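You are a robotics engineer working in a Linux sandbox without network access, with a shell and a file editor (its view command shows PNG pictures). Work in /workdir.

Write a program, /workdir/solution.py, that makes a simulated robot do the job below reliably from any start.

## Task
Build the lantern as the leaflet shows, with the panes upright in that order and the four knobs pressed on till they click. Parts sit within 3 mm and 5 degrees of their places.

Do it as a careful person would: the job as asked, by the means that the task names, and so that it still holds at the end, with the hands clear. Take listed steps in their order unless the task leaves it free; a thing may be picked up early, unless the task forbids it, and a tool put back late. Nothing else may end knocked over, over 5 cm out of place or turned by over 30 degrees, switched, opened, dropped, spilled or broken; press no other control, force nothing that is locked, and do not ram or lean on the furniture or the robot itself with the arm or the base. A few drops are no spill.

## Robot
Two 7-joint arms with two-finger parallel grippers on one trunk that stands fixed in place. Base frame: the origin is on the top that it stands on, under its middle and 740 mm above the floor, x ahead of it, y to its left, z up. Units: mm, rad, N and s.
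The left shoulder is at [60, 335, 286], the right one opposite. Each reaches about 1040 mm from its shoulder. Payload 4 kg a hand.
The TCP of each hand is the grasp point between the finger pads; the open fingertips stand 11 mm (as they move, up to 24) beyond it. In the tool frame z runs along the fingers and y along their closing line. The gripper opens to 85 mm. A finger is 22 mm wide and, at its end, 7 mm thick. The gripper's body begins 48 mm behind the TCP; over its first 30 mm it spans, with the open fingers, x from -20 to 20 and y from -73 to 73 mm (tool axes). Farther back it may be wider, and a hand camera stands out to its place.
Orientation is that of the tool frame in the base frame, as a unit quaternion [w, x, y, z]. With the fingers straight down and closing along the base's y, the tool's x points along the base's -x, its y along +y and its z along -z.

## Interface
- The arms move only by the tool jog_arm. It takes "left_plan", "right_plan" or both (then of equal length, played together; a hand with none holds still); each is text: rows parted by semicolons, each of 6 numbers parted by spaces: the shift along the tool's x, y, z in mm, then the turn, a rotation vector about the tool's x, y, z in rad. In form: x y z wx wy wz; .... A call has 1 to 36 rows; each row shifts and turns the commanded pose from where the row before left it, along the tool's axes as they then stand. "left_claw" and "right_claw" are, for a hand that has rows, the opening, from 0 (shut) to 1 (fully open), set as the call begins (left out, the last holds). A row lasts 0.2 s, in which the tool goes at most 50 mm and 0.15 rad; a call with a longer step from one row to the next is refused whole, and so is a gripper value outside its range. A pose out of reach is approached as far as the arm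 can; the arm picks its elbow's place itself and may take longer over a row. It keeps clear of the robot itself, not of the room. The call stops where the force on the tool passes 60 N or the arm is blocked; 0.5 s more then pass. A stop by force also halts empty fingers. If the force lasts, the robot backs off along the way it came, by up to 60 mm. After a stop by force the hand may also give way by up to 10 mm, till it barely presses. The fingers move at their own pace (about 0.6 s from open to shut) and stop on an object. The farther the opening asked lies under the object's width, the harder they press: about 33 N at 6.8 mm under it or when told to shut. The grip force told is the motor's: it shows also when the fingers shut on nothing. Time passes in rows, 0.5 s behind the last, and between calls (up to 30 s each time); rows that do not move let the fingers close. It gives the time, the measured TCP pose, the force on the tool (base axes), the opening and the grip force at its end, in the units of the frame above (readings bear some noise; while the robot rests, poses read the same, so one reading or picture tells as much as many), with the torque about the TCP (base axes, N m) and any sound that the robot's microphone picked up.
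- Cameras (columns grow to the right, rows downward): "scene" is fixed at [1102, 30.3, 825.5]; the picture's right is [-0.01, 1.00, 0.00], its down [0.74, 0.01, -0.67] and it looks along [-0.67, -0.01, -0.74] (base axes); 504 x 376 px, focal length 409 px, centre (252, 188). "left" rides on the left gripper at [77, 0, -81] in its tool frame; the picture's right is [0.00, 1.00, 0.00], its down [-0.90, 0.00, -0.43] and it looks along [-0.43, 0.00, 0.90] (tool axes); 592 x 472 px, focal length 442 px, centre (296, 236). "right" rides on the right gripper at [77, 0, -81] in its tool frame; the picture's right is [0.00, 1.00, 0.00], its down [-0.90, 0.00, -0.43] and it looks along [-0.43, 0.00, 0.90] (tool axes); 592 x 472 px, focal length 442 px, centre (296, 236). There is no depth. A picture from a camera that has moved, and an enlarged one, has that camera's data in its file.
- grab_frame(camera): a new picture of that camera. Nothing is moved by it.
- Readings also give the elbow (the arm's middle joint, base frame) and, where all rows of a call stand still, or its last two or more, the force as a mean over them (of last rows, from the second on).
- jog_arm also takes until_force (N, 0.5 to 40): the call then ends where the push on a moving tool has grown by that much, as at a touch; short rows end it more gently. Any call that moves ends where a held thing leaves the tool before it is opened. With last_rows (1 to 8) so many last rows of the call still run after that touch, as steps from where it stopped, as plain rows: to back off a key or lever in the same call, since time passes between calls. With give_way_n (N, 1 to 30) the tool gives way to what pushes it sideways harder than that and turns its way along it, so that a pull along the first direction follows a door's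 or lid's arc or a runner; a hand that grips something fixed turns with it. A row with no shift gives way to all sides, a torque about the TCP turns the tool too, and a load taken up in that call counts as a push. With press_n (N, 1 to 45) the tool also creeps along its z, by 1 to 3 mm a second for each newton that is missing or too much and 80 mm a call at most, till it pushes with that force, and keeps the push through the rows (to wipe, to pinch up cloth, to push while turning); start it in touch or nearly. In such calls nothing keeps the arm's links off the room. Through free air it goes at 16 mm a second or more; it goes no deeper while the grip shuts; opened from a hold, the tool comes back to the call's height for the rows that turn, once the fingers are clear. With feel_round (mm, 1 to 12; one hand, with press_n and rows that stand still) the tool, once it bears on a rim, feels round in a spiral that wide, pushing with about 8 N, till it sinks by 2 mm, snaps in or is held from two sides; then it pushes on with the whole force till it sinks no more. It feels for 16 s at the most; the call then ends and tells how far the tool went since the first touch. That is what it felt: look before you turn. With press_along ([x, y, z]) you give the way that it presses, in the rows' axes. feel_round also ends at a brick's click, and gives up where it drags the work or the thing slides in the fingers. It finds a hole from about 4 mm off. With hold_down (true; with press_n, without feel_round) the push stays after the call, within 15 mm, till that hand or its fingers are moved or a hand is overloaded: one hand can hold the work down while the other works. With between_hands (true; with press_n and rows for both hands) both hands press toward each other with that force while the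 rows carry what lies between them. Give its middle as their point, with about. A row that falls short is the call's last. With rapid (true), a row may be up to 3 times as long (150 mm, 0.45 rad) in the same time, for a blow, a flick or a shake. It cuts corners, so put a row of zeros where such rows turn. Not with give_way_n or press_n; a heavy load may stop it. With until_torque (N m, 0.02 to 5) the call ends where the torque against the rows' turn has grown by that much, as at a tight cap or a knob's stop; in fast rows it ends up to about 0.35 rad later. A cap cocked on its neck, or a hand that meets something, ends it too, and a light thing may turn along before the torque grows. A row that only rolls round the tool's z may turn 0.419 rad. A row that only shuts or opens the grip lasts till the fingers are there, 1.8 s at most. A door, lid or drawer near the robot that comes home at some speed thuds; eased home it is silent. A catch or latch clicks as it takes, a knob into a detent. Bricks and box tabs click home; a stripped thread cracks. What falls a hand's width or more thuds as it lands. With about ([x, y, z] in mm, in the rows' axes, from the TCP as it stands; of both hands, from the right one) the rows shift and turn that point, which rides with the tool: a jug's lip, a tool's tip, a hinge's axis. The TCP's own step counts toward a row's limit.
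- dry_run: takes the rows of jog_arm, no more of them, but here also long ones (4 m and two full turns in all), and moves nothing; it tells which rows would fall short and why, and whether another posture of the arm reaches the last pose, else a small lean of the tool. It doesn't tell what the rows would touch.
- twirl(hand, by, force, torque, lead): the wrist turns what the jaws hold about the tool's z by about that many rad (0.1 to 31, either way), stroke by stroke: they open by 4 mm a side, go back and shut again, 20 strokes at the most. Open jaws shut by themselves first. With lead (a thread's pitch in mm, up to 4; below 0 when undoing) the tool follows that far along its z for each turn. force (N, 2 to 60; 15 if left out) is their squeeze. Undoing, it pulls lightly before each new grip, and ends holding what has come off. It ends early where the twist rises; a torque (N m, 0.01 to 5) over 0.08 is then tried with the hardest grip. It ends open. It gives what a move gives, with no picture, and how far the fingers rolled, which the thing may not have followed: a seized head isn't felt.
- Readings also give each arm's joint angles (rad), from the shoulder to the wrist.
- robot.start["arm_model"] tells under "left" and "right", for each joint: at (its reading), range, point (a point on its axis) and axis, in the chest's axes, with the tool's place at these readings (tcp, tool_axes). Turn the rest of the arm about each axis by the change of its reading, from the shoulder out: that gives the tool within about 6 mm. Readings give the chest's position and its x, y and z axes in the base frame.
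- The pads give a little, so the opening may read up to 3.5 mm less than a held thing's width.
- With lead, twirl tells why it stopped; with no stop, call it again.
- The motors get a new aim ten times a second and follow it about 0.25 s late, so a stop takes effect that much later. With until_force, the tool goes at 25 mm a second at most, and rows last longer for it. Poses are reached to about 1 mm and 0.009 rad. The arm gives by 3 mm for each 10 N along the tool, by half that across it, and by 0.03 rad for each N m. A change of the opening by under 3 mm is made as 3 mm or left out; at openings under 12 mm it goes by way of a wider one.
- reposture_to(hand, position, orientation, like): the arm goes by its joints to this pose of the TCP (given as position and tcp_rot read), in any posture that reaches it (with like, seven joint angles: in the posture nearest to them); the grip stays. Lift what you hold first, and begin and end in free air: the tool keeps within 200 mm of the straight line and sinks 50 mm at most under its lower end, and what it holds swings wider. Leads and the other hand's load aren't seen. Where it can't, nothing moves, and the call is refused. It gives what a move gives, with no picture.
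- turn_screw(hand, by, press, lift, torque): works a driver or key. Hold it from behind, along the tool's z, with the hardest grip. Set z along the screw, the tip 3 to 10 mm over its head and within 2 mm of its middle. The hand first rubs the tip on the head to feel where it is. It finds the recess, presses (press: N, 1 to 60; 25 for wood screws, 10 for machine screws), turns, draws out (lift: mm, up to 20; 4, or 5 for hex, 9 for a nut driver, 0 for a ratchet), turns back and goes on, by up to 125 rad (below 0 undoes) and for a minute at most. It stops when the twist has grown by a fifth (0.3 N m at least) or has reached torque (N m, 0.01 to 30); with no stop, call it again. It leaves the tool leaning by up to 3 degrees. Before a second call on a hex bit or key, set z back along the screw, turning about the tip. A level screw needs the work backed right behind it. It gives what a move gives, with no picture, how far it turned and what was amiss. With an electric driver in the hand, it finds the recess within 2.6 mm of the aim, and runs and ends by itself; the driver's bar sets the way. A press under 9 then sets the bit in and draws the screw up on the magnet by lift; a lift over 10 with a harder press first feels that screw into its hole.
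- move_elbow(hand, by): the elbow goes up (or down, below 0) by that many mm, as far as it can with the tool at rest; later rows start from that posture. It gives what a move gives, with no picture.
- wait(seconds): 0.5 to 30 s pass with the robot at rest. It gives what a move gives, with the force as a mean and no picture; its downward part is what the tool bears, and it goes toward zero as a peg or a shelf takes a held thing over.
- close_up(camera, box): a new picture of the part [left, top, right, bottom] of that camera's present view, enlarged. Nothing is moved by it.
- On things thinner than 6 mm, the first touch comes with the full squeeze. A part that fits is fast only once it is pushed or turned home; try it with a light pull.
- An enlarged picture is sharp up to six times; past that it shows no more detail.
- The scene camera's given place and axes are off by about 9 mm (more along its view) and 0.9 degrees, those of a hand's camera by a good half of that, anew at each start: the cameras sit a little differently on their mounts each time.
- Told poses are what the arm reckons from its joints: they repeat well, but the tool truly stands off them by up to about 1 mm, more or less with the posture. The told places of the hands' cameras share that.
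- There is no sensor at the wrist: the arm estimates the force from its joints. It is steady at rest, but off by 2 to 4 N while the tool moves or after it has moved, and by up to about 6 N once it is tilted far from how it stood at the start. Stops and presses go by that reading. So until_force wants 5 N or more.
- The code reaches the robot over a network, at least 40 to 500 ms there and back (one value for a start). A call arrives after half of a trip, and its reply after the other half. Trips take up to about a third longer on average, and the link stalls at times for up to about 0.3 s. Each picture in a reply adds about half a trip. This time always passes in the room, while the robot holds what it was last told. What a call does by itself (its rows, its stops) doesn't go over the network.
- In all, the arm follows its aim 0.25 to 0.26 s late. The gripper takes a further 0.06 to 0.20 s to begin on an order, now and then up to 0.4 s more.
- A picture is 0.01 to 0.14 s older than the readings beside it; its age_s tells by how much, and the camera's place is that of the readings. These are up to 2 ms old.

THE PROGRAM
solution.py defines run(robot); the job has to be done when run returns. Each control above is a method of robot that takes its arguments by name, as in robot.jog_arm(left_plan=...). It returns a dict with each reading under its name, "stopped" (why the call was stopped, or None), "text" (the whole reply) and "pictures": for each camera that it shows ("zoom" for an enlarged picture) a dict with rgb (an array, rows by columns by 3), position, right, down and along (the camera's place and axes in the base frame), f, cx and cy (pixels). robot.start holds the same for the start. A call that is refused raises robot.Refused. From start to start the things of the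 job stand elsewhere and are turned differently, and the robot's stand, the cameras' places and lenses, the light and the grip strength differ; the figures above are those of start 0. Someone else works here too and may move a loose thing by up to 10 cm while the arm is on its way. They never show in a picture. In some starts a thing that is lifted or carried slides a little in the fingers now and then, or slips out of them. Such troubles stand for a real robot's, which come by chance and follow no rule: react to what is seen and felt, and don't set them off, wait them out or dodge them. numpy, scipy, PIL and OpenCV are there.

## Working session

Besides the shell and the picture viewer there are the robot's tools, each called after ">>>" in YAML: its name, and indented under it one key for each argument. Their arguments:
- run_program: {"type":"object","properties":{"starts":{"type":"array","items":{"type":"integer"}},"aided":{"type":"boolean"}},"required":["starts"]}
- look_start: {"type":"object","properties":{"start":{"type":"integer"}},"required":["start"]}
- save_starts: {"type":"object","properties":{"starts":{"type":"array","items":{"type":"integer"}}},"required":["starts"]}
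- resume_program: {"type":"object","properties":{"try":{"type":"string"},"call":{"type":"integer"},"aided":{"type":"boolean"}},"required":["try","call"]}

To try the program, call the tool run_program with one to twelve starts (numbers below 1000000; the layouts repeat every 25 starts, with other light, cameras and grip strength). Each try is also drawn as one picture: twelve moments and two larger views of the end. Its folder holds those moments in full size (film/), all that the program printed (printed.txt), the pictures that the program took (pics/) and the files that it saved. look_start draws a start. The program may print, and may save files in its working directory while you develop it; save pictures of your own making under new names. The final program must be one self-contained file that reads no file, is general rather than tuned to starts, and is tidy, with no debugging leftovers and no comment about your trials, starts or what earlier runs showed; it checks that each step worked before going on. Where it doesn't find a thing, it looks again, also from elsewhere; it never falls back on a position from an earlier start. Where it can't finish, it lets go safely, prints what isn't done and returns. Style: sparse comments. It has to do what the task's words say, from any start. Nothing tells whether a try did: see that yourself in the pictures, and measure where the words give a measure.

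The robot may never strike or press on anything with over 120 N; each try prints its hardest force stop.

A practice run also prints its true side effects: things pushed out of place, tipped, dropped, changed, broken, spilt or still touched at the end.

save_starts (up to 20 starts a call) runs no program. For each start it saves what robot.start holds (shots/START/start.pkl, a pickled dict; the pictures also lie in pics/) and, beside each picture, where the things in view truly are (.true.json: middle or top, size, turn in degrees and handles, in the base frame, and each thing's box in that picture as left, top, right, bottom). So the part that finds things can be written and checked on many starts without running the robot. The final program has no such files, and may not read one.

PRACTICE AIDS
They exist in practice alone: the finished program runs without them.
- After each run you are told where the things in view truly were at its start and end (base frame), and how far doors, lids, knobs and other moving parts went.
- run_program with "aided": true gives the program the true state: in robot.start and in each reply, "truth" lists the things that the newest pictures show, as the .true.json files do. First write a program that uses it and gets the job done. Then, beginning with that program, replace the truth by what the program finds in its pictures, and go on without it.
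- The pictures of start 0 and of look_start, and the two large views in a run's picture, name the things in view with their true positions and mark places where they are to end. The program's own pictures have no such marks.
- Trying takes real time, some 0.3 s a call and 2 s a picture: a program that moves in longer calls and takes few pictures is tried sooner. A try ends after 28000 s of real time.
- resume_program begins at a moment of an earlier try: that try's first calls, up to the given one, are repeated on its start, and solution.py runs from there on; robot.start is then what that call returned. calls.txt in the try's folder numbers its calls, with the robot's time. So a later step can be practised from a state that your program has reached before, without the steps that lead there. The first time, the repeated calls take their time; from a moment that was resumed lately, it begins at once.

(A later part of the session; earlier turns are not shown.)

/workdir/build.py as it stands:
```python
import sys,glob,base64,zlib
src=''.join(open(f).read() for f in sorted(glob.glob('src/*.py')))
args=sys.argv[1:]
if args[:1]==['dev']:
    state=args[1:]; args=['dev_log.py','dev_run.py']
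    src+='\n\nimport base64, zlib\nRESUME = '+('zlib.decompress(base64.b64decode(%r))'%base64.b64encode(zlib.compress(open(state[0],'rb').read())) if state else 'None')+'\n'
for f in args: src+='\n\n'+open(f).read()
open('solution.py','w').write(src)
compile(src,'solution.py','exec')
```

```bash
cd /workdir; cat src/d_arm.py
```

```text
# ---------------------------------------------------------------- the arms

HAND_DOWN = np.diag([1.0, -1.0, -1.0])
LENS = Pose((77, 0, -81.25), turn((-0.349, -0.349, 1.5426)))
FULL_OPEN, STANDOFF = 85.0, 50.0
UPPER_ARM, FOREARM, WRIST, NEAREST, FARTHEST = 421.0, 314.0, 310.0, 250.0, 725.0
PALM = [rod(46, -330, -72), box((40, -16, -122), (102, 16, -72)), box((30, -48, -170), (72, 48, -140))]


def fingertip(width):
    """How far the fingertips stand beyond the TCP at this opening."""
    return min(24.0, np.sqrt(57 ** 2 - (width / 2 - 5) ** 2) - 32)


def linkage(width):
    """The joints of one finger as (y, z): inner and outer pivot, elbow, outer and inner end."""
    link = np.array([width / 2 - 5, np.sqrt(57 ** 2 - (width / 2 - 5) ** 2)])
    inner, outer = np.array([12.7, -77]), np.array([30.6, -83.5])
    return inner, outer, outer + 31.8 * heading(bearing(link) - 56 * DEG)[:2], outer + link + (0, 0.1), inner + link


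@lru_cache
def finger_points(width):
    tip = fingertip(width)
    pads = [(x, y, tip - z) for x in np.linspace(-11, 11, 7) for y in (0, 3.5, 7) for z in (0, 4, 9, 16, 24, 34)]
    backs = [(x, 14, tip - z) for x in (-7, 0, 7) for z in (10, 17, 25, 34)]
    side = np.array(pads + backs) + (0, width / 2, 0)
    return np.vstack([side, side * (1, -1, 1)])


@lru_cache
def hand_balls(width):
    """The hand behind its fingertips, as rows of a centre and a radius."""
    inner, outer, elbow, knuckle, root = linkage(width)
    heel = np.array([width / 2 + 8, fingertip(width) - 40])
    links = ((inner, root, 12), (outer, elbow, 6), (elbow, knuckle, 6), (knuckle, heel, 6))
    side = [(s * x, *p, 8) for a, b, x in links for p in np.linspace(a, b, 6) for s in (-1, 1)]
    side += [(0, 16, -80, 22), (0, 6, -110, 40), (-46, 8, -108, 22), (-46, 8, -128, 22), (54, 32, -155, 22), (54, 11, -155, 22)]
    middle = [(82, 0, -93, 26), (55, 0, -110, 16)] + [(0, 0, z, 54) for z in range(-150, -320, -32)]
    return np.vstack([side, np.array(side) * (1, -1, 1, 1), middle])


def finger_solids(width):
    tip, half = fingertip(width), width / 2
    parts = (((-12, half - 0.7, tip - 39), (12, half + 8, tip + 1)), ((-9, half, tip - 45), (9, half + 17, tip)),
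             ((-21, half - 1, -80), (21, half + 38, tip - 35)))
    return [box(np.multiply(a, (1, s, 1)), np.multiply(b, (1, s, 1))) for a, b in parts for s in (-1, 1)]


def dots(points, radius=0.0):
    return np.c_[points, np.full(len(points), radius)]


def gaps(points, solids, within=80.0):
    """How far each point is from the table and the solids; exact up to within."""
    out = points[:, 2].copy()
    low, high = points.min(0, initial=1e4), points.max(0, initial=-1e4)
    squares = np.einsum('ij,ij->i', points, points)
    for solid in solids:
        centre, reach = solid.pose.p, norm(solid.half) + within
        if norm(centre - centre.clip(low, high)) < reach:
            near = np.flatnonzero(squares - points @ (2 * centre) < reach ** 2 - centre @ centre)
            out[near] = np.minimum(out[near], solid.distance(points[near]))
    return out


def clearance(balls, poses, solids):
    """The least gap between the solids and the balls (rows of a centre and a radius) in each pose."""
    points = poses @ balls[:, :3]
    return (gaps(points.reshape(-1, 3), solids, balls[:, 3].max() + 30).reshape(points.shape[:-1]) - balls[:, 3]).min(-1)


def lean_cost(height):
    """What it costs to point the tool so that its z has this vertical part."""
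    lean = np.arccos(np.clip(-height, -1, 1)) / DEG
    return np.where(lean < 66, (lean / 35) ** 2 + (np.maximum(lean - 46, 0) / 8) ** 2, np.inf)


class Chain:
    """One arm's kinematics."""

    def __init__(self, model, chest):
        self.zero, self.limits = np.array(model['at']), np.array(model['range']).T
        self.points = chest @ model['point']
        self.axes = unit(np.array(model['axis']) @ chest.R.T)
        self.tool = chest @ Pose(model['tcp'], np.array(model['tool_axes']).T)
        self.sense = np.sign(self.axes[0, 2])
        self.foot = flat(self.points[0])
        self.shoulder = self.foot + Z * self.points[1, 2]

    def forward(self, q):
        R, p = np.eye(3), np.zeros(3)
        points, axes = np.empty((7, 3)), np.empty((7, 3))
        for k, angle in enumerate(q - self.zero):
            points[k], axes[k] = R @ self.points[k] + p, R @ self.axes[k]
            R = turn(axes[k] * angle) @ R
            p = points[k] - R @ self.points[k]
        return Pose(p, R) @ self.tool, points, axes

    def solve(self, q, goal):
        """The nearest joint angles that reach the goal, or None."""
        low, high = self.limits[0] + 0.03, self.limits[1] - 0.03
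        for _ in range(25):
            tool, points, axes = self.forward(q)
            miss = np.r_[(goal.p - tool.p) / 300, rotvec(goal.R @ tool.R.T)]
            if norm(miss) < 0.002:
                return q
            slopes = np.r_[np.cross(axes, tool.p - points).T / 300, axes.T]
            for _ in range(2):
                step = slopes.T @ np.linalg.solve(slopes @ slopes.T + 1e-4 * np.eye(6), miss)
                slopes = slopes * ~(((q <= low) & (step < 0)) | ((q >= high) & (step > 0)))
            q = np.clip(q + step * min(1, 0.3 / max(abs(step).max(), 1e-9)), low, high)
        return None

    def polar(self, pose):
        """The wrist's distance and bearing from the arm's foot; the tool's height, lean (two parts) and spin."""
        out = pose.p - WRIST * pose.z - self.foot
        R = turn(-Z * bearing(out)) @ pose.R
        lean = swing(-Z, R[:, 2])
        return np.r_[norm(out[:2]), bearing(out), pose.p[2], rotvec(lean)[:2], bearing(lean.T @ R[:, 0])]

    def from_polar(self, c):
        R = turn(Z * c[1]) @ turn((c[3], c[4], 0)) @ turn(Z * c[5]) @ HAND_DOWN
        return Pose(self.foot + c[0] * heading(c[1]) + WRIST * flat(R[:, 2]) + Z * c[2], R)

    def raised(self, c, height, inward=0.0, aside=0.0):
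        """The polar pose at another height, drawn in at least as far as the arm's reach demands."""
        rise = height + WRIST * np.cos(norm(c[3:5])) - self.shoulder[2]
        reach = np.sqrt(max((FARTHEST - 15) ** 2 - rise ** 2, NEAREST ** 2))
        return np.r_[min(c[0] - inward, reach), c[1] + aside / c[0], height, c[3:]]

    def sketch(self, tools):
        """With the elbow up: the wrist's distance from the shoulder, its bend and rough joint angles."""
        wrist = tools.p - WRIST * tools.z - self.shoulder
        stretch, out = norm(wrist, axis=-1), unit(flat(wrist))
        d = np.clip(stretch, NEAREST, FARTHEST)
        elbow = np.arccos((d * d - UPPER_ARM ** 2 - FOREARM ** 2) / (2 * UPPER_ARM * FOREARM))
        shoulder = np.arccos(wrist[..., 2] / stretch) - np.arcsin(FOREARM * np.sin(elbow) / d)
        ahead, up = (tools.z * out).sum(-1), tools.z[..., 2]
        bend = np.arccos(np.clip(ahead * np.sin(shoulder + elbow) + up * np.cos(shoulder + elbow), -1, 1))
        spin = wrap(bearing(tools.x * (1 - tools.z[..., 2:]) + tools.z * tools.x[..., 2:]) - bearing(out))
        pitch = wrap(np.arctan2(ahead, up) - shoulder - elbow)
        return stretch, bend, np.stack([self.sense * bearing(out), shoulder, 0 * d, elbow, 0 * d, pitch, self.sense * spin], -1)

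    def effort(self, tools):
        """What it costs the arm to take each pose; infinite where it can't."""
        stretch, bend, q = self.sketch(tools)
        strains = (stretch - 685) / 15, (290 - stretch) / 20, (bend - 1.6) * 8, -q[..., 5] * 2, (abs(q[..., 0]) - 1.6) * 4
        cost = lean_cost(tools.z[..., 2]) + (q[..., 6] / 2.4) ** 2 + (tools.y[..., 2] / 0.4) ** 2 + np.maximum(strains, 0).sum(0)
        return np.where((stretch > NEAREST) & (stretch < FARTHEST) & (bend < 1.95), cost, np.inf)

    def reaches(self, tool, solids):
        q = self.posture(tool) if self.effort(tool) < np.inf else None
        return q is not None and self.leeway(q, solids) > 0

    def posture(self, tool):
        """Joint angles with the elbow up that reach the pose with some room to spare, or None."""
        stretch, _, rough = self.sketch(tool)
        q = self.solve(rough.clip(*self.limits), tool) if NEAREST < stretch < FARTHEST else None
        return q if q is not None and abs(q - rough).max() < 1.3 else None

    def balls(self, q, sway=0.0):
        """The links as balls, which are larger by sway at the elbow."""
        joints = np.c_[self.forward(q)[1][[2, 3, 5]], 52 + sway * np.array([0.5, 1, 0])]
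        return np.vstack([np.linspace(joints[0], joints[1], 5), np.linspace(joints[1], joints[2], 7)])

    def leeway(self, q, solids):
        return clearance(self.balls(q, 70), Pose(), solids) - 12


class Arm:
    def __init__(self, robot, name):
        start = robot.start
        self.robot, self.name, self.camera = robot, name, Camera(robot, name)
        self.chain = Chain(start['arm_model'][name], Pose(start['chest position'], np.array(start['chest axes']).T))
        self.offsets = [(self.camera.sight.told @ LENS.inv()).p - start[name + '_position']]
        self.load = self.grip = None  # the thing held, and its pose in the tool's frame
        self.dropped = None
        self.calibrated = False
        self.clicks = 0  # catches heard to take, less those heard to let go
        self.drifts = [np.zeros(3)]  # how far the tool lately stood off its aim
        self.read(start)
        self.aim = self.tool

    def read(self, reply):
        """Takes over a reply's readings, with the tool's place in the same terms as its camera's."""
        w, x, y, z = reply[self.name + '_tcp_rot']
        self.reply = reply
        self.told = np.array(reply[self.name + '_position'])
        self.place(Pose(self.told + np.median(self.offsets[-9:], axis=0), Rotation.from_quat([x, y, z, w]).as_matrix()))
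        self.width, self.squeezing = reply[self.name + '_width'], reply[self.name + '_finger_force'] > 0.8
        self.joints = np.array(reply[self.name + '_joint angles'])
        heard = ' '.join(text for text in reply.get('text', '').splitlines() if text.startswith('heard'))
        self.clicks += heard.count('snap') + heard.count('click') - heard.count('pop')

    def place(self, tool):
        self.tool = tool
        if self.load:
            self.load.pose = tool @ self.grip

    def plan_text(self, poses):
        steps = [a.inv() @ b for a, b in zip([self.aim] + poses, poses)]
        return '; '.join(' '.join(f'{v:.6f}' for v in np.r_[s.p, Rotation.from_matrix(s.R).as_rotvec()]) for s in steps)

    def jog(self, poses, width=None, **options):
        """Sends the tool through the poses, one a row. Gives why it was stopped, or None."""
        start, stopped = self.aim, None
        if width is not None:
            options[self.name + '_claw'] = float(np.clip(width / FULL_OPEN, 0, 1))
        while poses and not stopped:
            rows, poses = poses[:36], poses[36:]
            self.read(self.robot.jog_arm(**{self.name + '_plan': self.plan_text(rows)}, **options))
            stopped = self.reply['stopped']
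            self.aim = min([self.aim] + rows, key=lambda row: apart(row, self.tool)) if stopped else rows[-1]
        if 'the measured one' in str(stopped):
            self.aim = self.tool
        self.track(start, stopped or 'press_n' in options)
        if self.load and (self.width < 1.2 or 'left the tool' in str(stopped)):
            raise self.loss()
        return stopped

    def loss(self):
        self.dropped, self.load = self.load, None
        return Trouble(f'the {self.dropped.shape.name} slipped out of the fingers')

    def track(self, start, forced):
        """Keeps the reckoned aim in step with the robot's own."""
        moved_far = norm(start.p - self.aim.p) > 45 or twist_between(start, self.aim) > 0.02
        if forced or moved_far or norm(self.tool.p - self.aim.p) > 3:
            share = 1 if twist_between(self.aim, self.tool) > 0.025 else 0 if forced else 0.25
            self.aim = Pose(self.tool.p, self.aim.toward(self.tool, share).R)
            self.drifts = []
        self.drifts.append(self.tool.p - self.aim.p)

    def aiming(self, goal):
        """The aim that brings the tool to a goal close by."""
        return Pose(goal.p - np.mean(self.drifts[-4:], axis=0), goal.R @ self.tool.R.T @ self.aim.R)

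    def hold(self, thing, grip):
        self.load, self.grip = thing, grip
        self.place(self.tool)

    def release(self, width):
        self.load = None
        self.set_width(width)

    def way(self, goal, step, start=None):
        start = start or self.aim
        count = int(max(norm(goal.p - start.p) / step, norm(rotvec(goal.R @ start.R.T)) / min(0.14, step / 100))) + 1
        return [start.toward(goal, (k + 1) / count) for k in range(count)]

    def glide(self, goal, step=15.0, rest=1, **options):
        return self.jog(self.way(goal, step) + [goal] * rest, **options)

    def set_width(self, width):
        self.jog([self.aim] * 4, width)

    def close_on(self, width, gently):
        """Shuts the fingers on a thing this wide; gently, they go only just under its width."""
        for target in (width - 1.4, width - 2.2, width - 3.2, width - 4.2) if gently else (0,):
            if gently:
                self.set_width(width + 5)
            self.set_width(target)
            if self.squeezing:
                break

    def allows(self, poses):
        poses = [poses[k] for k in np.unique(np.linspace(len(poses) - 1, 0, min(len(poses), 36)).astype(int))]
        try:
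            return 'fall short' not in self.robot.dry_run(**{self.name + '_plan': self.plan_text(poses)})['text']
        except self.robot.Refused:
            return False

    def bulk(self, width=None):
        width = self.width if width is None else width
        parts = [hand_balls(width), dots(finger_points(width)[::5], 3)]
        if self.load:
            parts.append(dots(self.grip @ np.vstack([self.load.shape.corners, self.load.shape.inside[:60]]), 1))
        return np.vstack(parts)

    def routes(self, goal):
        """Ways to the goal that swing round the arm's foot: the direct one, arches of growing height, then detours."""
        a, b = self.chain.polar(self.aim), self.chain.polar(goal)
        wound = self.chain.sense * self.joints[6]
        a[5] = wound + wrap(a[5] - wound)
        ends = [np.r_[b[:5], spin] for spin in b[5] + np.array([0, -2, 2]) * np.pi if abs(spin) < 3.9]
        ends.sort(key=lambda end: abs(end[5] - a[5]) + 2 * abs(end[5]))
        top = max(a[2], b[2])
        arches = [[(share, top + lift), (1 - share, top + lift)] for lift in (0, 30, 60, 100, 150, 210) for share in (0, 0.2)]
        detours = rng.uniform([(0, a[2], -50, -80), (0.2, top, -50, 0), (1, b[2], -50, -80)],
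                              [(0, a[2] + 250, 50, 80), (0.8, 520, 250, 0), (1, b[2] + 250, 50, 80)], (30, 3, 4))
        for end, bends in itertools.chain(itertools.product(ends, [[]] + arches), itertools.product(ends, detours)):
            stops = [a] + [self.chain.raised(a + share * (end - a), *where) for share, *where in bends] + [end]
            path = []
            for c, d in zip(stops, stops[1:]):
                change = d - c
                length = norm(change[:3] * (1, max(c[0], d[0]), 1))
                angle = np.hypot(change[1] + change[5], norm(change[3:5]))
                for s in np.linspace(c, d, int(max(length / 32, angle / 0.13)) + 2)[1:]:
                    path += self.way(self.chain.from_polar(s), 45, path[-1] if path else None)
            yield path

    def follows(self, path, solids):
        q = self.joints
        least = min(0, self.chain.leeway(q, solids) - 10)
        for pose in path:
            q = self.chain.solve(q, pose)
            if q is None or self.chain.leeway(q, solids) < least:
                return False
        return True

    def travel(self, goal, solids, width=None, margin=25.0):
        """Goes to the goal by a way that keeps clear of the solids."""
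        bulk = self.bulk() if width is None else np.vstack([self.bulk(), self.bulk(width)])
        ends = clearance(bulk, stack([self.aim, goal]), solids)
        refusals = 0
        for path in self.routes(goal):
            dense = [a.toward(b, s) for a, b in zip([self.aim] + path, path) for s in (0.5, 1)]
            away = np.array([[norm(pose.p - end.p) for end in (self.aim, goal)] for pose in dense])
            needed = np.minimum(margin, (ends - 1.5 + 0.12 * np.maximum(away - 30, 0)).min(1))
            if refusals < 4 and (clearance(bulk, stack(dense), solids) > needed).all() and self.follows(path, solids):
                if self.allows(path):
                    eased = [dense[0]] + path[:-1] + [dense[-2], goal, goal]
                    stopped = self.jog(eased, width)
                    if stopped or apart(self.tool, goal) > 12:
                        raise Trouble(f'the {self.name} arm did not arrive ({stopped})')
                    return True
                refusals += 1
        return False

    def reposture(self, goal):
        x, y, z, w = Rotation.from_matrix(goal.R).as_quat()
        self.read(self.robot.reposture_to(hand=self.name, position=goal.p.tolist(), orientation=[w, x, y, z],
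                                          like=self.chain.posture(goal).tolist()))
        self.aim = self.tool

    def solids(self, tool=None):
        """The arm as it stands, or as it would stand with its tool there."""
        joints = self.chain.posture(tool) if tool else self.joints
        links = [ball(radius, centre) for *centre, radius in self.chain.balls(joints)]
        return [s.at(tool or self.tool) for s in finger_solids(self.width) + PALM] + links

    def sight(self, tool):
        """The view that the camera would have with the tool there; it holds no fresh picture."""
        self.camera.sight.told = tool @ LENS
        return self.camera.sight

    def look(self, points=None, border=12.0):
        self.sight(self.tool)
        view = self.camera.shoot(points, border)
        self.place(view.told @ LENS.inv())
        self.offsets.append(self.tool.p - self.told)
        view.blockers = [s.at(self.tool).grown(0 if self.calibrated else 6) for s in finger_solids(self.width)]
        return view
```

```bash
cd /workdir; cat src/e_bench.py; cat dev_run.py
```

```text
# ---------------------------------------------------------------- finding things

def look_alikes(shape):
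    """The poses, in its own frame, for which a part is easily mistaken."""
    if shape is POST:
        turns = [q.R @ turn(X * flip) for q in QUARTERS for flip in (0, np.pi)]
    elif shape is KNOB:
        turns = [swing(Z, np.array(axis)) for axis in itertools.product((0, 1, -1), repeat=3) if any(axis)]
    elif shape.name == 'lantern':
        turns = [q.R for q in QUARTERS]
    elif shape in PANES:
        turns = [tilted(angle).R for angle in (0, 90, 180, 270)]
    else:
        turns = [np.eye(3)] + [turn(X * np.pi)] * (shape is TEALIGHT)
    core = Z * shape.inside[:, 2].mean()
    return [Pose(core - R @ core, R) for R in turns] + [Pose(Z * by) for by in (-17, -9, 9, 17) if shape is POST]


def headroom(thing, others):
    """How far the thing floats over what could bear it, or below 0 how far it is sunk in; a tenon doesn't count."""
    hull = thing.shape.hull
    return gaps(thing.pose @ hull[hull[:, 2] >= 0], others).min()


def likeliest(guesses, views, others):
    """Fits each guess to the views, the better ones again. Gives the best and the share of its edges that match."""
    def improve(guess, scale):
        twists, reach = (loose(2, 220 / guess.shape.radius), 5) if guess.shape in STEPS else (level(5, 2, 1), 12)
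        share = fit([guess], views, twists * scale, reach * scale, others)
        unborne = np.clip(abs(headroom(guess, others)) - 3, 0, 8)
        grooves = grooved(guess, views, others) if guess.shape is POST else 0
        motif = upright_motif(guess, views, others) if guess.shape in MARKS else 0
        return share + 0.5 * filled(guess, views, others) + grooves + 0.3 * motif - 0.03 * unborne, share, guess

    if not guesses:
        return None, 0.0
    for scale, keep in ((1, 8), (0.7, 4), (0.45, 2), (0.3, 1)):
        results = sorted((improve(guess, scale) for guess in guesses), key=lambda result: -result[0])[:keep]
        guesses = [guess for _, _, guess in results]
    return guesses[0], results[0][1]


def identify(guesses, views, others):
    """As likeliest, but it also tries the poses that look like the best one."""
    best, share = likeliest(guesses, views, others)
    for _ in range(3):
        rivals = [Thing(best.shape, best.pose @ change) for change in look_alikes(best.shape)]
        for rival in rivals * (best.shape in (KNOB, TEALIGHT)):
            rival.pose = rival.pose.shifted(-Z * np.clip(headroom(rival, others), -10, 10))
        before = share
        best, share = likeliest([best] + rivals, views, others)
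        if 0.6 < share < before + 0.04:
            break
    return best, share


class Bench:
    """What is known of the table, and the looking that keeps it true."""

    def __init__(self, robot):
        self.arms = [Arm(robot, 'right'), Arm(robot, 'left')]
        self.scene = Camera(robot, 'scene')
        self.things, self.built, self.boards = [], [], []
        self.picture, self.views = None, []  # of the whole table, and of the thing last inspected
        self.unknown = 280.0  # how high things may stand that have not been found yet

    def trunk(self):
        return [rod(47, 0, 340, *arm.chain.foot[:2]) for arm in self.arms] + [rod(55, 0, 120), rod(36, 0, 700)]

    def others(self, *things):
        return solids_of([t for t in self.things if t not in things])

    def obstacles(self, *things):
        idle = [s for arm in self.arms if arm is not self.arm for s in arm.solids()]
        roof = [box((0, -700, -1), (1200, 700, self.unknown))]
        return self.others(self.arm.load, *things) + self.trunk() + idle + roof

    def overview(self, points=None, border=15.0):
        view = self.scene.shoot(points, border)
        view.blockers = [s for arm in self.arms for s in arm.solids()]
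        return view

    def home(self, arm):
        return arm.chain.from_polar([450, 0.5 * np.sign(arm.chain.foot[1]), 400, 0, 0, 0])

    def rise(self, arm):
        high = arm.chain.from_polar(arm.chain.raised(arm.chain.polar(arm.tool), 400))
        arm.glide(arm.aim.shifted(Z * 30), 30, 0)
        arm.glide(high, 40, 0)

    def unfold(self):
        for arm in self.arms:
            self.rise(arm)
        for arm in self.arms[::-1]:
            arm.reposture(self.home(arm))

    def straighten(self, tolerance):
        """Where the joints have wandered from the plain posture, goes home and takes that again. Tells whether it did."""
        arm = self.arm
        if abs(arm.joints - arm.chain.sketch(arm.tool)[2])[:6].max() < tolerance:
            return False
        if not arm.travel(self.home(arm), self.obstacles()):
            self.rise(arm)
        arm.reposture(self.home(arm))
        return True

    def travel(self, goal, width=None):
        def arrives():
            return self.arm.travel(goal, self.obstacles(), width)

        return arrives() or (self.straighten(0.6) and arrives())

    def go(self, goal, width=None):
        if not self.travel(goal, width):
            raise Trouble(f'the {self.arm.name} arm found no free way')

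    def use(self, arm):
        if arm is not self.arm:
            self.go(self.home(self.arm))
            self.arm = arm
        if not arm.calibrated:
            self.calibrate()

    def turn_to(self, point):
        """Takes the right arm, unless the point is far from it and much nearer to the left one."""
        right, left = (norm(flat(point) - arm.chain.foot) for arm in self.arms)
        self.use(self.arms[int(right > max(left, 700) + 90)])

    def vantage(self, point, distance, spin=0, lean=0, aside=0.0):
        """The tool's pose from which its camera sees the point, a little aside of the picture's middle."""
        R = turn(Z * bearing(point - self.arm.chain.foot)) @ turn(Y * lean * DEG) @ turn(Z * spin * DEG) @ HAND_DOWN
        return Pose(point - R @ (LENS @ (distance * unit(np.array([aside, -0.12, 1])))), R)

    def can_stand(self, tool):
        solids = self.obstacles()
        return clearance(self.arm.bulk(FULL_OPEN), tool, solids) > 25 and self.arm.chain.reaches(tool, solids)

    def view_from(self, tools, points=None, border=25.0):
        """A picture from the first of the tool's poses that the arm can take, in a list; else an empty list."""
        for tool in itertools.islice(filter(self.can_stand, tools), 5):
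            if self.travel(tool, None if self.arm.load else FULL_OPEN):
                return [self.arm.look(points, border)]
        return []

    def views_of(self, thing, count, border=25.0):
        """Pictures of the thing from different sides, with as little as possible in the way."""
        arm, views, centre = self.arm, [], thing.centre
        points = thing.pose @ thing.shape.inside[:30]
        near = [s for s in self.others(thing) + self.trunk() if s.distance(centre[None])[0] < 150]
        distance = 130 + 1.7 * (thing.shape.radius + border)
        choices = []
        for farther, *angles in itertools.product((1, 1.25, 1.6), (0, -50, 50, -100, 100, 180), (0, -20, 20, -40), (0, -0.36, 0.36)):
            tool = self.vantage(centre, distance * farther, *angles)
            sight = arm.sight(tool)
            covered = hidden(points, sight.pose.p, near + [s.at(tool) for s in finger_solids(FULL_OPEN)]).mean()
            edge_on = max(0, 1 - np.linalg.svd(np.cross(points - points.mean(0), unit(centre - sight.pose.p)))[1][1] / 50)
            unseen = covered + edge_on - sight.shows(thing.corners, 15).mean()
            choices.append((3 * farther + 6 * unseen + 0.3 * arm.chain.effort(tool), tool))

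        def cost(choice):
            own, tool = choice
            alike = sum(max(0, 1 - between(tool @ LENS.p - centre, v.pose.p - centre) / (38 * DEG)) for v in views)
            return own + 6 * alike + twist_between(tool, arm.aim) + norm(tool.p - arm.aim.p) / 1000

        for _ in range(count):
            views += self.view_from([tool for _, tool in sorted(choices, key=cost)], thing.corners, border)
        return views

    def rests(self, shape):
        """The ways in which a loose part may lie on the mat, a board or the lantern."""
        floors = [0, 9, 16, DECK] + [DECK + BODY + FRAME_THICK] * (len(self.built) > 5)
        turns = [turn(X * lean * DEG) for lean in ((0, 0, 0, 45) if shape is FRAME else (0, 0, 45, 90, 90, 140))]
        return [Pose(Z * (floor - (shape.hull @ R[2]).min()), R) for R in turns for floor in floors]

    def vacant(self, points, *things):
        return (gaps(points + Z * 0.1, self.others(*things, *self.boards) + self.trunk(), 5) > 1) & (points[:, 0] > -60)

    def could_lie(self, shape, points, *things):
        """Whether a thing not yet accounted for could have its middle at these points."""
        propped = gaps(points, self.others(*things), shape.radius) < np.minimum(shape.radius, points[:, 2] - 1)
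        return self.vacant(points, *things) & (propped | (points[:, 2] < 30) | (shape not in STEPS))

    def inspect(self, thing, ways=None, border=25.0, again=True):
        """Looks closely where the thing is thought to be and settles its pose. Tells whether it is there."""
        def allowed(points):
            return (norm(points - core, axis=1) < border + 0.5 * shape.radius) & self.could_lie(shape, points, thing)

        shape, core, others = thing.shape, thing.pose @ thing.shape.inside.mean(0), self.others(thing)
        count = 1 if not self.arm.calibrated else 3 if shape in (KNOB, POST) or thing.lean > 30 * DEG else 2
        self.views = views = self.views_of(thing, count, border)
        if not views:
            return False
        guesses = copies([thing]) + propose(shape, views, ways or self.rests(shape), allowed, 2, 0 if ways else 1.5)
        if self.arm.calibrated:
            best, share = identify(guesses, views, others)
        else:
            (best,), share = max((locate([guess], views[0], others) for guess in guesses), key=lambda result: result[1])
        coloured = filled(best, views, others)
        cut_off = norm(best.centre - thing.centre) > 12 and not all(view.shows(best.corners).all() for view in views)
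        if again and cut_off and coloured > 0.3 and not ways:
            thing.pose = best.pose
            return self.inspect(thing, ways, border, False)
        if share < (0.52 if shape in (KNOB, BASE) else 0.42) or coloured < (0.15 if share > 0.68 else 0.35):
            return False
        if shape in (TEALIGHT, KNOB) and best.lean < 7 * DEG:
            displace([best], Pose(best.centre, swing(best.pose.z, Z)) @ Pose(-best.centre))
        if shape in PANES:
            best.pose = best.pose.shifted(-Z * np.clip(headroom(best, solids_of(self.boards)), -2, 0) * (best.lean > 30 * DEG))
            best.pose = best.pose @ UPENDED if best.lean > 165 * DEG else best.pose
        thing.pose = best.pose if self.arm.calibrated else standing(flat(best.pose.p), bearing(best.pose.x))
        return True

    def glance(self, point):
        return self.view_from(self.vantage(point, far, 0, lean) for far in (480, 580, 400) for lean in (0, -20, -40))

    def glances(self, near):
        """Fresh pictures, first round the given places and then of the whole table."""
        for point in near:
            yield self.views_of(Thing(KNOB, Pose(flat(point) + Z * 16)), 2, 160)
        yield [self.overview()]
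        for reach, angle in ((200, 0), (200, 70), (450, 55), (450, 25), (450, -5), (750, 5), (750, 25), (750, 45)):
            yield self.glance(self.arm.chain.foot + reach * heading(-angle * DEG * np.sign(self.arm.chain.foot[1])))

    def sightings(self, shape, views, keep, ways=None):
        """Where the views suggest a thing of this shape that is not accounted for yet."""
        def allowed(points):
            return self.could_lie(shape, points) & (inset(points, table) > -30)

        table = table_outline([self.scene.sight] + views)
        floors = [t for t in self.things if t.shape.colour in ('board', 'brown') and t.shape.colour != shape.colour]
        known = [s.grown(2) for s in self.others(*floors) + self.trunk()]
        return propose(shape, [v.without(known, None if ways else table) for v in views], ways or self.rests(shape), allowed, keep)

    def find(self, shape, views=(), near=(), ways=None):
        """Finds a thing of this shape that is not accounted for yet."""
        checked = []
        for pictures in itertools.chain([list(views)], self.glances(near)):
            for thing in self.sightings(shape, pictures, 2, ways):
                if sum(norm(thing.centre - point) < 25 for point in checked) < 2:
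                    checked.append(thing.centre)
                    if self.inspect(thing, ways, 40):
                        self.things.append(thing)
                        return thing
        raise Trouble(f'no {shape.name} was found')

    def relocate(self):
        """Finds the lantern again after it was moved."""
        base, unknown = self.built[0], self.unknown
        shape = assembly('lantern', 'brown', copies(self.built, base.pose.inv()))
        self.things = [t for t in self.things if t not in self.built]
        self.unknown = max(unknown, shape.corners[:, 2].max())
        try:
            found = self.find(shape, [self.overview(base.corners, 150)], [base.centre], [Pose()])
            self.things.remove(found)
            displace(self.built, found.pose @ base.pose.inv())
        finally:
            self.things += self.built
            self.unknown = unknown

    def calibrate(self):
        """Measures the hand camera's mount on the lantern."""
        arm, base = self.arm, self.built[0]
        corners = np.vstack([t.corners for t in self.built])
        middle, close = flat(base.centre) + Z * corners[:, 2].mean(), 235 + corners[:, 2].max()
        views = []
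        for spin, aside, farther in ((0, -0.36, 120), (0, 0.36, 120), (110, 0, 0), (40, -0.2, 0), (-40, 0.2, 0), (-110, 0, 0)):
            ways = itertools.product((0, -15, -30, -45), (0, 50, 100, 150))
            views += self.view_from((self.vantage(middle, close + farther + more, spin, lean, aside) for lean, more in ways), corners)
        for _ in range(2):
            misses = calibrate(arm.camera, self.built, views, self.others(*self.built))
        if misses is None or len(misses) < 5 or misses.max() > 0.9:
            arm.camera.mount = Pose()
            self.relocate()
            raise Trouble(f'the {arm.name} camera could not be measured')
        arm.calibrated = True

    def add_rack(self, shape, picture):
        rack = self.find(shape, [picture], ways=[Pose()])
        rack.shape = POST_BOARD if shape is POST_RACK else PANE_BOARD
        self.boards.append(rack)
        return rack.pose

    def add_leaflet(self, views):
        """Finds the leaflet on its stand, which faces the work."""
        self.things = [t for t in self.things if t.shape is not LEAFLET]
        guesses = [likeliest([t], views, [])[0] for t in self.sightings(LEAFLET, views, 8, [LEAFLET_REST])
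                   if flat(self.built[0].centre - t.centre) @ t.pose.z > 0 and filled(t, views) > 0.42]
        if not guesses:
            raise Trouble('no leaflet was found')
        self.things.append(max(guesses, key=lambda t: likeness(LEAFLET, t.pose, views) + filled(t, views)))
        return self.things[-1]

    def survey(self):
        self.things, self.built, self.boards, self.unknown = [], [], [], 280.0
        self.picture = picture = self.overview()
        base = self.find(BASE, [picture], ways=[Pose()])
        self.built.append(base)
        align(picture, [base], 0, 1.2)
        leaflet = self.add_leaflet([picture])
        above = self.glance(leaflet.centre)
        self.add_leaflet([picture] + above)
        self.unknown = 125.0
        self.calibrate()
        align(picture, [base], 0, 0.6)
        self.add_leaflet([picture] + above)

        pose = self.add_rack(PANE_RACK, picture)
        orders = [[Thing(shape, pose @ slot) for shape, slot in zip(PANES, slots)] for slots in itertools.permutations(SLOTS)]
        self.things += max(orders, key=lambda panes: sum(filled(t, self.views) for t in panes))
        self.things += self.sightings(FRAME, self.views + [picture], 1)
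        pose = self.add_rack(POST_RACK, picture)
        self.things += [Thing(POST, pose @ hole) for hole in HOLES]
        align(picture, self.things, 4, 0.2)
        self.things += self.sightings(TEALIGHT, self.views + [picture], 1)
        self.things += self.sightings(KNOB, self.views, 4)
        self.unknown = 0.0
def _off(part, t):
    d = t.inv() @ part.pose
    return d.p, rotvec(d.R) / DEG
hook(Builder, 'plan', lambda r, b, p: r and note('plan', p.shape.name, r.arm.name, 'tilt', round(between(r.grasp.hand.z, -Z) / DEG), r.grasp.exact, r.grasp.hand.p, r.opening, r.arm.chain.polar(r.pose @ r.grasp.hand), 'cost', round(r.cost), [round(c) for c, _ in b.staging], 'cpu', round(time.process_time())))
hook(Builder, 'take', lambda r, b, p: note('took', desc(p), 'width', b.arm.width, b.arm.reply[b.arm.name + '_finger_force']))
hook(Builder, 'gauge', lambda r, b, v: note('  gauge', len(v), round(r, 2), (b.arm.grip @ b.grasp.hand) @ (Z * 12) - Z * 12, rotvec((b.arm.grip @ b.grasp.hand).R) / DEG))
_line_up = Builder.line_up
def line_up(b, p, t, d, tol):
    note('  off', *_off(p, t), 'drift', b.arm.drifts[-1], len(b.arm.drifts)); return _line_up(b, p, t, d, tol)
Builder.line_up = line_up
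hook(Builder, 'watch', lambda r, b, p, g: g and note('  watch', len(r), desc(g[0]), [round(fit(copies(g), [v], level(.01, .01, .01), 1, b.others(*g)), 2) for v in r]))
hook(Builder, 'lower', lambda r, b, p, t, d: note('  lower', r is None, *(_off(p, t) if r is None else [r - t.p - Z * d])))
hook(globals(), 'likeliest_hole', lambda r, m, s: m and note('  hole', r, 'last miss', m[-1], 'sight', s))
hook(Builder, 'press', lambda r, b, *a: note('PRESSED', b.all_clicked()))
hook(Builder, 'put', lambda r, b, p: note('PUT', bool(r), desc(p), *_off(p, min(b.seats(p.shape), key=lambda s: apart(s, p.pose)))))
hook(Arm, 'jog', lambda r, a, p, w=None, **k: 'press_n' in k and note('  pressed', k['press_n'], a.tool.p, a.reply[a.name + '_wrist_force'], a.width))
hook(Arm, 'travel', lambda r, a, g, *x, **k: r and apart(a.tool, g) > 4 and note('  arrived off', a.tool.p - g.p, twist_between(a.tool, g)))
def _save(r, b, *a):
    S = dict(things=[(t.shape.name, t.pose.p, t.pose.R) for t in b.things], built=[b.things.index(t) for t in b.built], boards=[b.things.index(t) for t in b.boards], arm=b.arms.index(b.arm),
             arms=[(a.camera.mount.p, a.camera.mount.R, a.calibrated, a.offsets, a.aim.p, a.aim.R, {k: v for k, v in a.reply.items() if k != 'pictures'}) for a in b.arms], scene=(b.scene.mount.p, b.scene.mount.R), picture=b.picture.rgb,
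             start=b.arm.robot.start, calls=_state['calls'])
    pickle.dump(S, open('state%04d.pkl' % _state['calls'], 'wb')); note('STATE', len(b.built))
hook(Builder, 'mount', _save); hook(Bench, 'survey', _save)
_run = run
def run(robot):
    robot = Spy(robot)
    if RESUME:
        S = pickle.loads(RESUME); robot.start = S['start']; _state['calls'] = S['calls']
        def survey(b):
            names = {s.name: s for s in STEPS + [BASE, LEAFLET, POST_BOARD, PANE_BOARD]}
            b.things = [Thing(names[n], Pose(p, R)) for n, p, R in S['things']]
            b.built, b.boards, b.arm, b.unknown = [b.things[k] for k in S['built']], [b.things[k] for k in S['boards']], b.arms[S['arm']], 0
            for a, (p, R, c, o, ap, aR, reply) in zip(b.arms, S['arms']):
                a.camera.mount, a.calibrated, a.offsets, a.aim = Pose(p, R), c, o, Pose(ap, aR); a.read(reply); a.clicks = 0
            b.arm.clicks = max(0, sum(t.shape is KNOB for t in b.built) - 1)
            b.scene.mount = Pose(*S['scene']); b.picture = b.scene.sight.without([]); b.picture.rgb = S['picture']
        Builder.survey, Builder.unfold = survey, lambda b: None
    try: _run(robot)
    except Exception:
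        import traceback; note(traceback.format_exc()); print(traceback.format_exc()[-700:])
    note('END cpu', time.process_time())
DROPS = {}
_travel = Arm.travel
def travel(a, goal, solids, *x, **k):
    share = a.load and DROPS.get(a.load.shape.name, []) and DROPS[a.load.shape.name].pop(0)
    if not share: return _travel(a, goal, solids, *x, **k)
    def jog(poses, width=None):
        n = max(1, int(share * len(poses))); Arm.jog(a, poses[:n]); note('TROUBLE TESTDROP', desc(a.load))
        Arm.jog(a, poses[n - 1:n] * 2 + poses[n:n + 2], a.width + 12); raise a.loss()
    a.jog = jog
    try: return _travel(a, goal, solids, *x, **k)
    finally: del a.jog
Arm.travel = travel
def _follows(ok, a, path, solids):
    q = a.joints
    for pose in path * bool(ok): q = a.chain.solve(q, pose)
    a.foreseen = q
hook(Arm, 'follows', _follows)
def _elbow(r, a, g, *x, **k):
    if r:
        d = norm(a.chain.forward(a.foreseen)[1][3] - a.chain.forward(a.joints)[1][3])
        if d > 30: note('  elbow off', round(d), a.foreseen, a.joints)
hook(Arm, 'travel', _elbow)
```

```bash
cd /workdir; rm -rf src_bak6; cp -r src src_bak6; python3 build.py dev; wc -l solution.py; df -h /workdir | tail -1; du -sh runs; cat st.py
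```

```text
2104 solution.py
/dev/vda        252G  7.7G   74G  10% /
6.1G	runs
# st.py run [starts]: compact per-part summary: name/tilt(+misses)(!troubles)
import sys,glob,re
for d in sorted(glob.glob('/workdir/runs/%03d_*'%int(sys.argv[1]))):
    if len(sys.argv)>2 and d.split('start')[1] not in sys.argv[2:]: continue
    out=[]
    for l in open(d+'/log.txt'):
        m=re.search(r'\[c(\d+) t(\d+).*plan (.*?) (right|left) tilt (\d+) (\w+)',l)
        if m: out.append('| %s%s%s%s'%(m[3].split()[0][:4],'L'*(m[4]=='left'),'' if m[5]=='0' else m[5],'~'*(m[6]=='False')))
        elif 'lower False' in l: out.append('x')
        elif 'TROUBLE' in l: out.append('[c%s %s]'%(l[2:].split()[0],l.split('TROUBLE')[1].strip().replace('the ','').replace('does not sit in its place','stop')[:46]))
        elif 'inspect False' in l: out.append('?')
        elif 'heard' in l: out.append(l.split('heard: ')[1].split("'")[0])
        elif 'STRAIGHT' in l: out.append('STR')
        elif 'Traceback' in l: out.append('CRASH')
        elif 'END' in l: out.append(l.split(']')[0])
    print(d.split('start')[1]+':',' '.join(out).replace('x x','xx').replace('x x','xx'))
```

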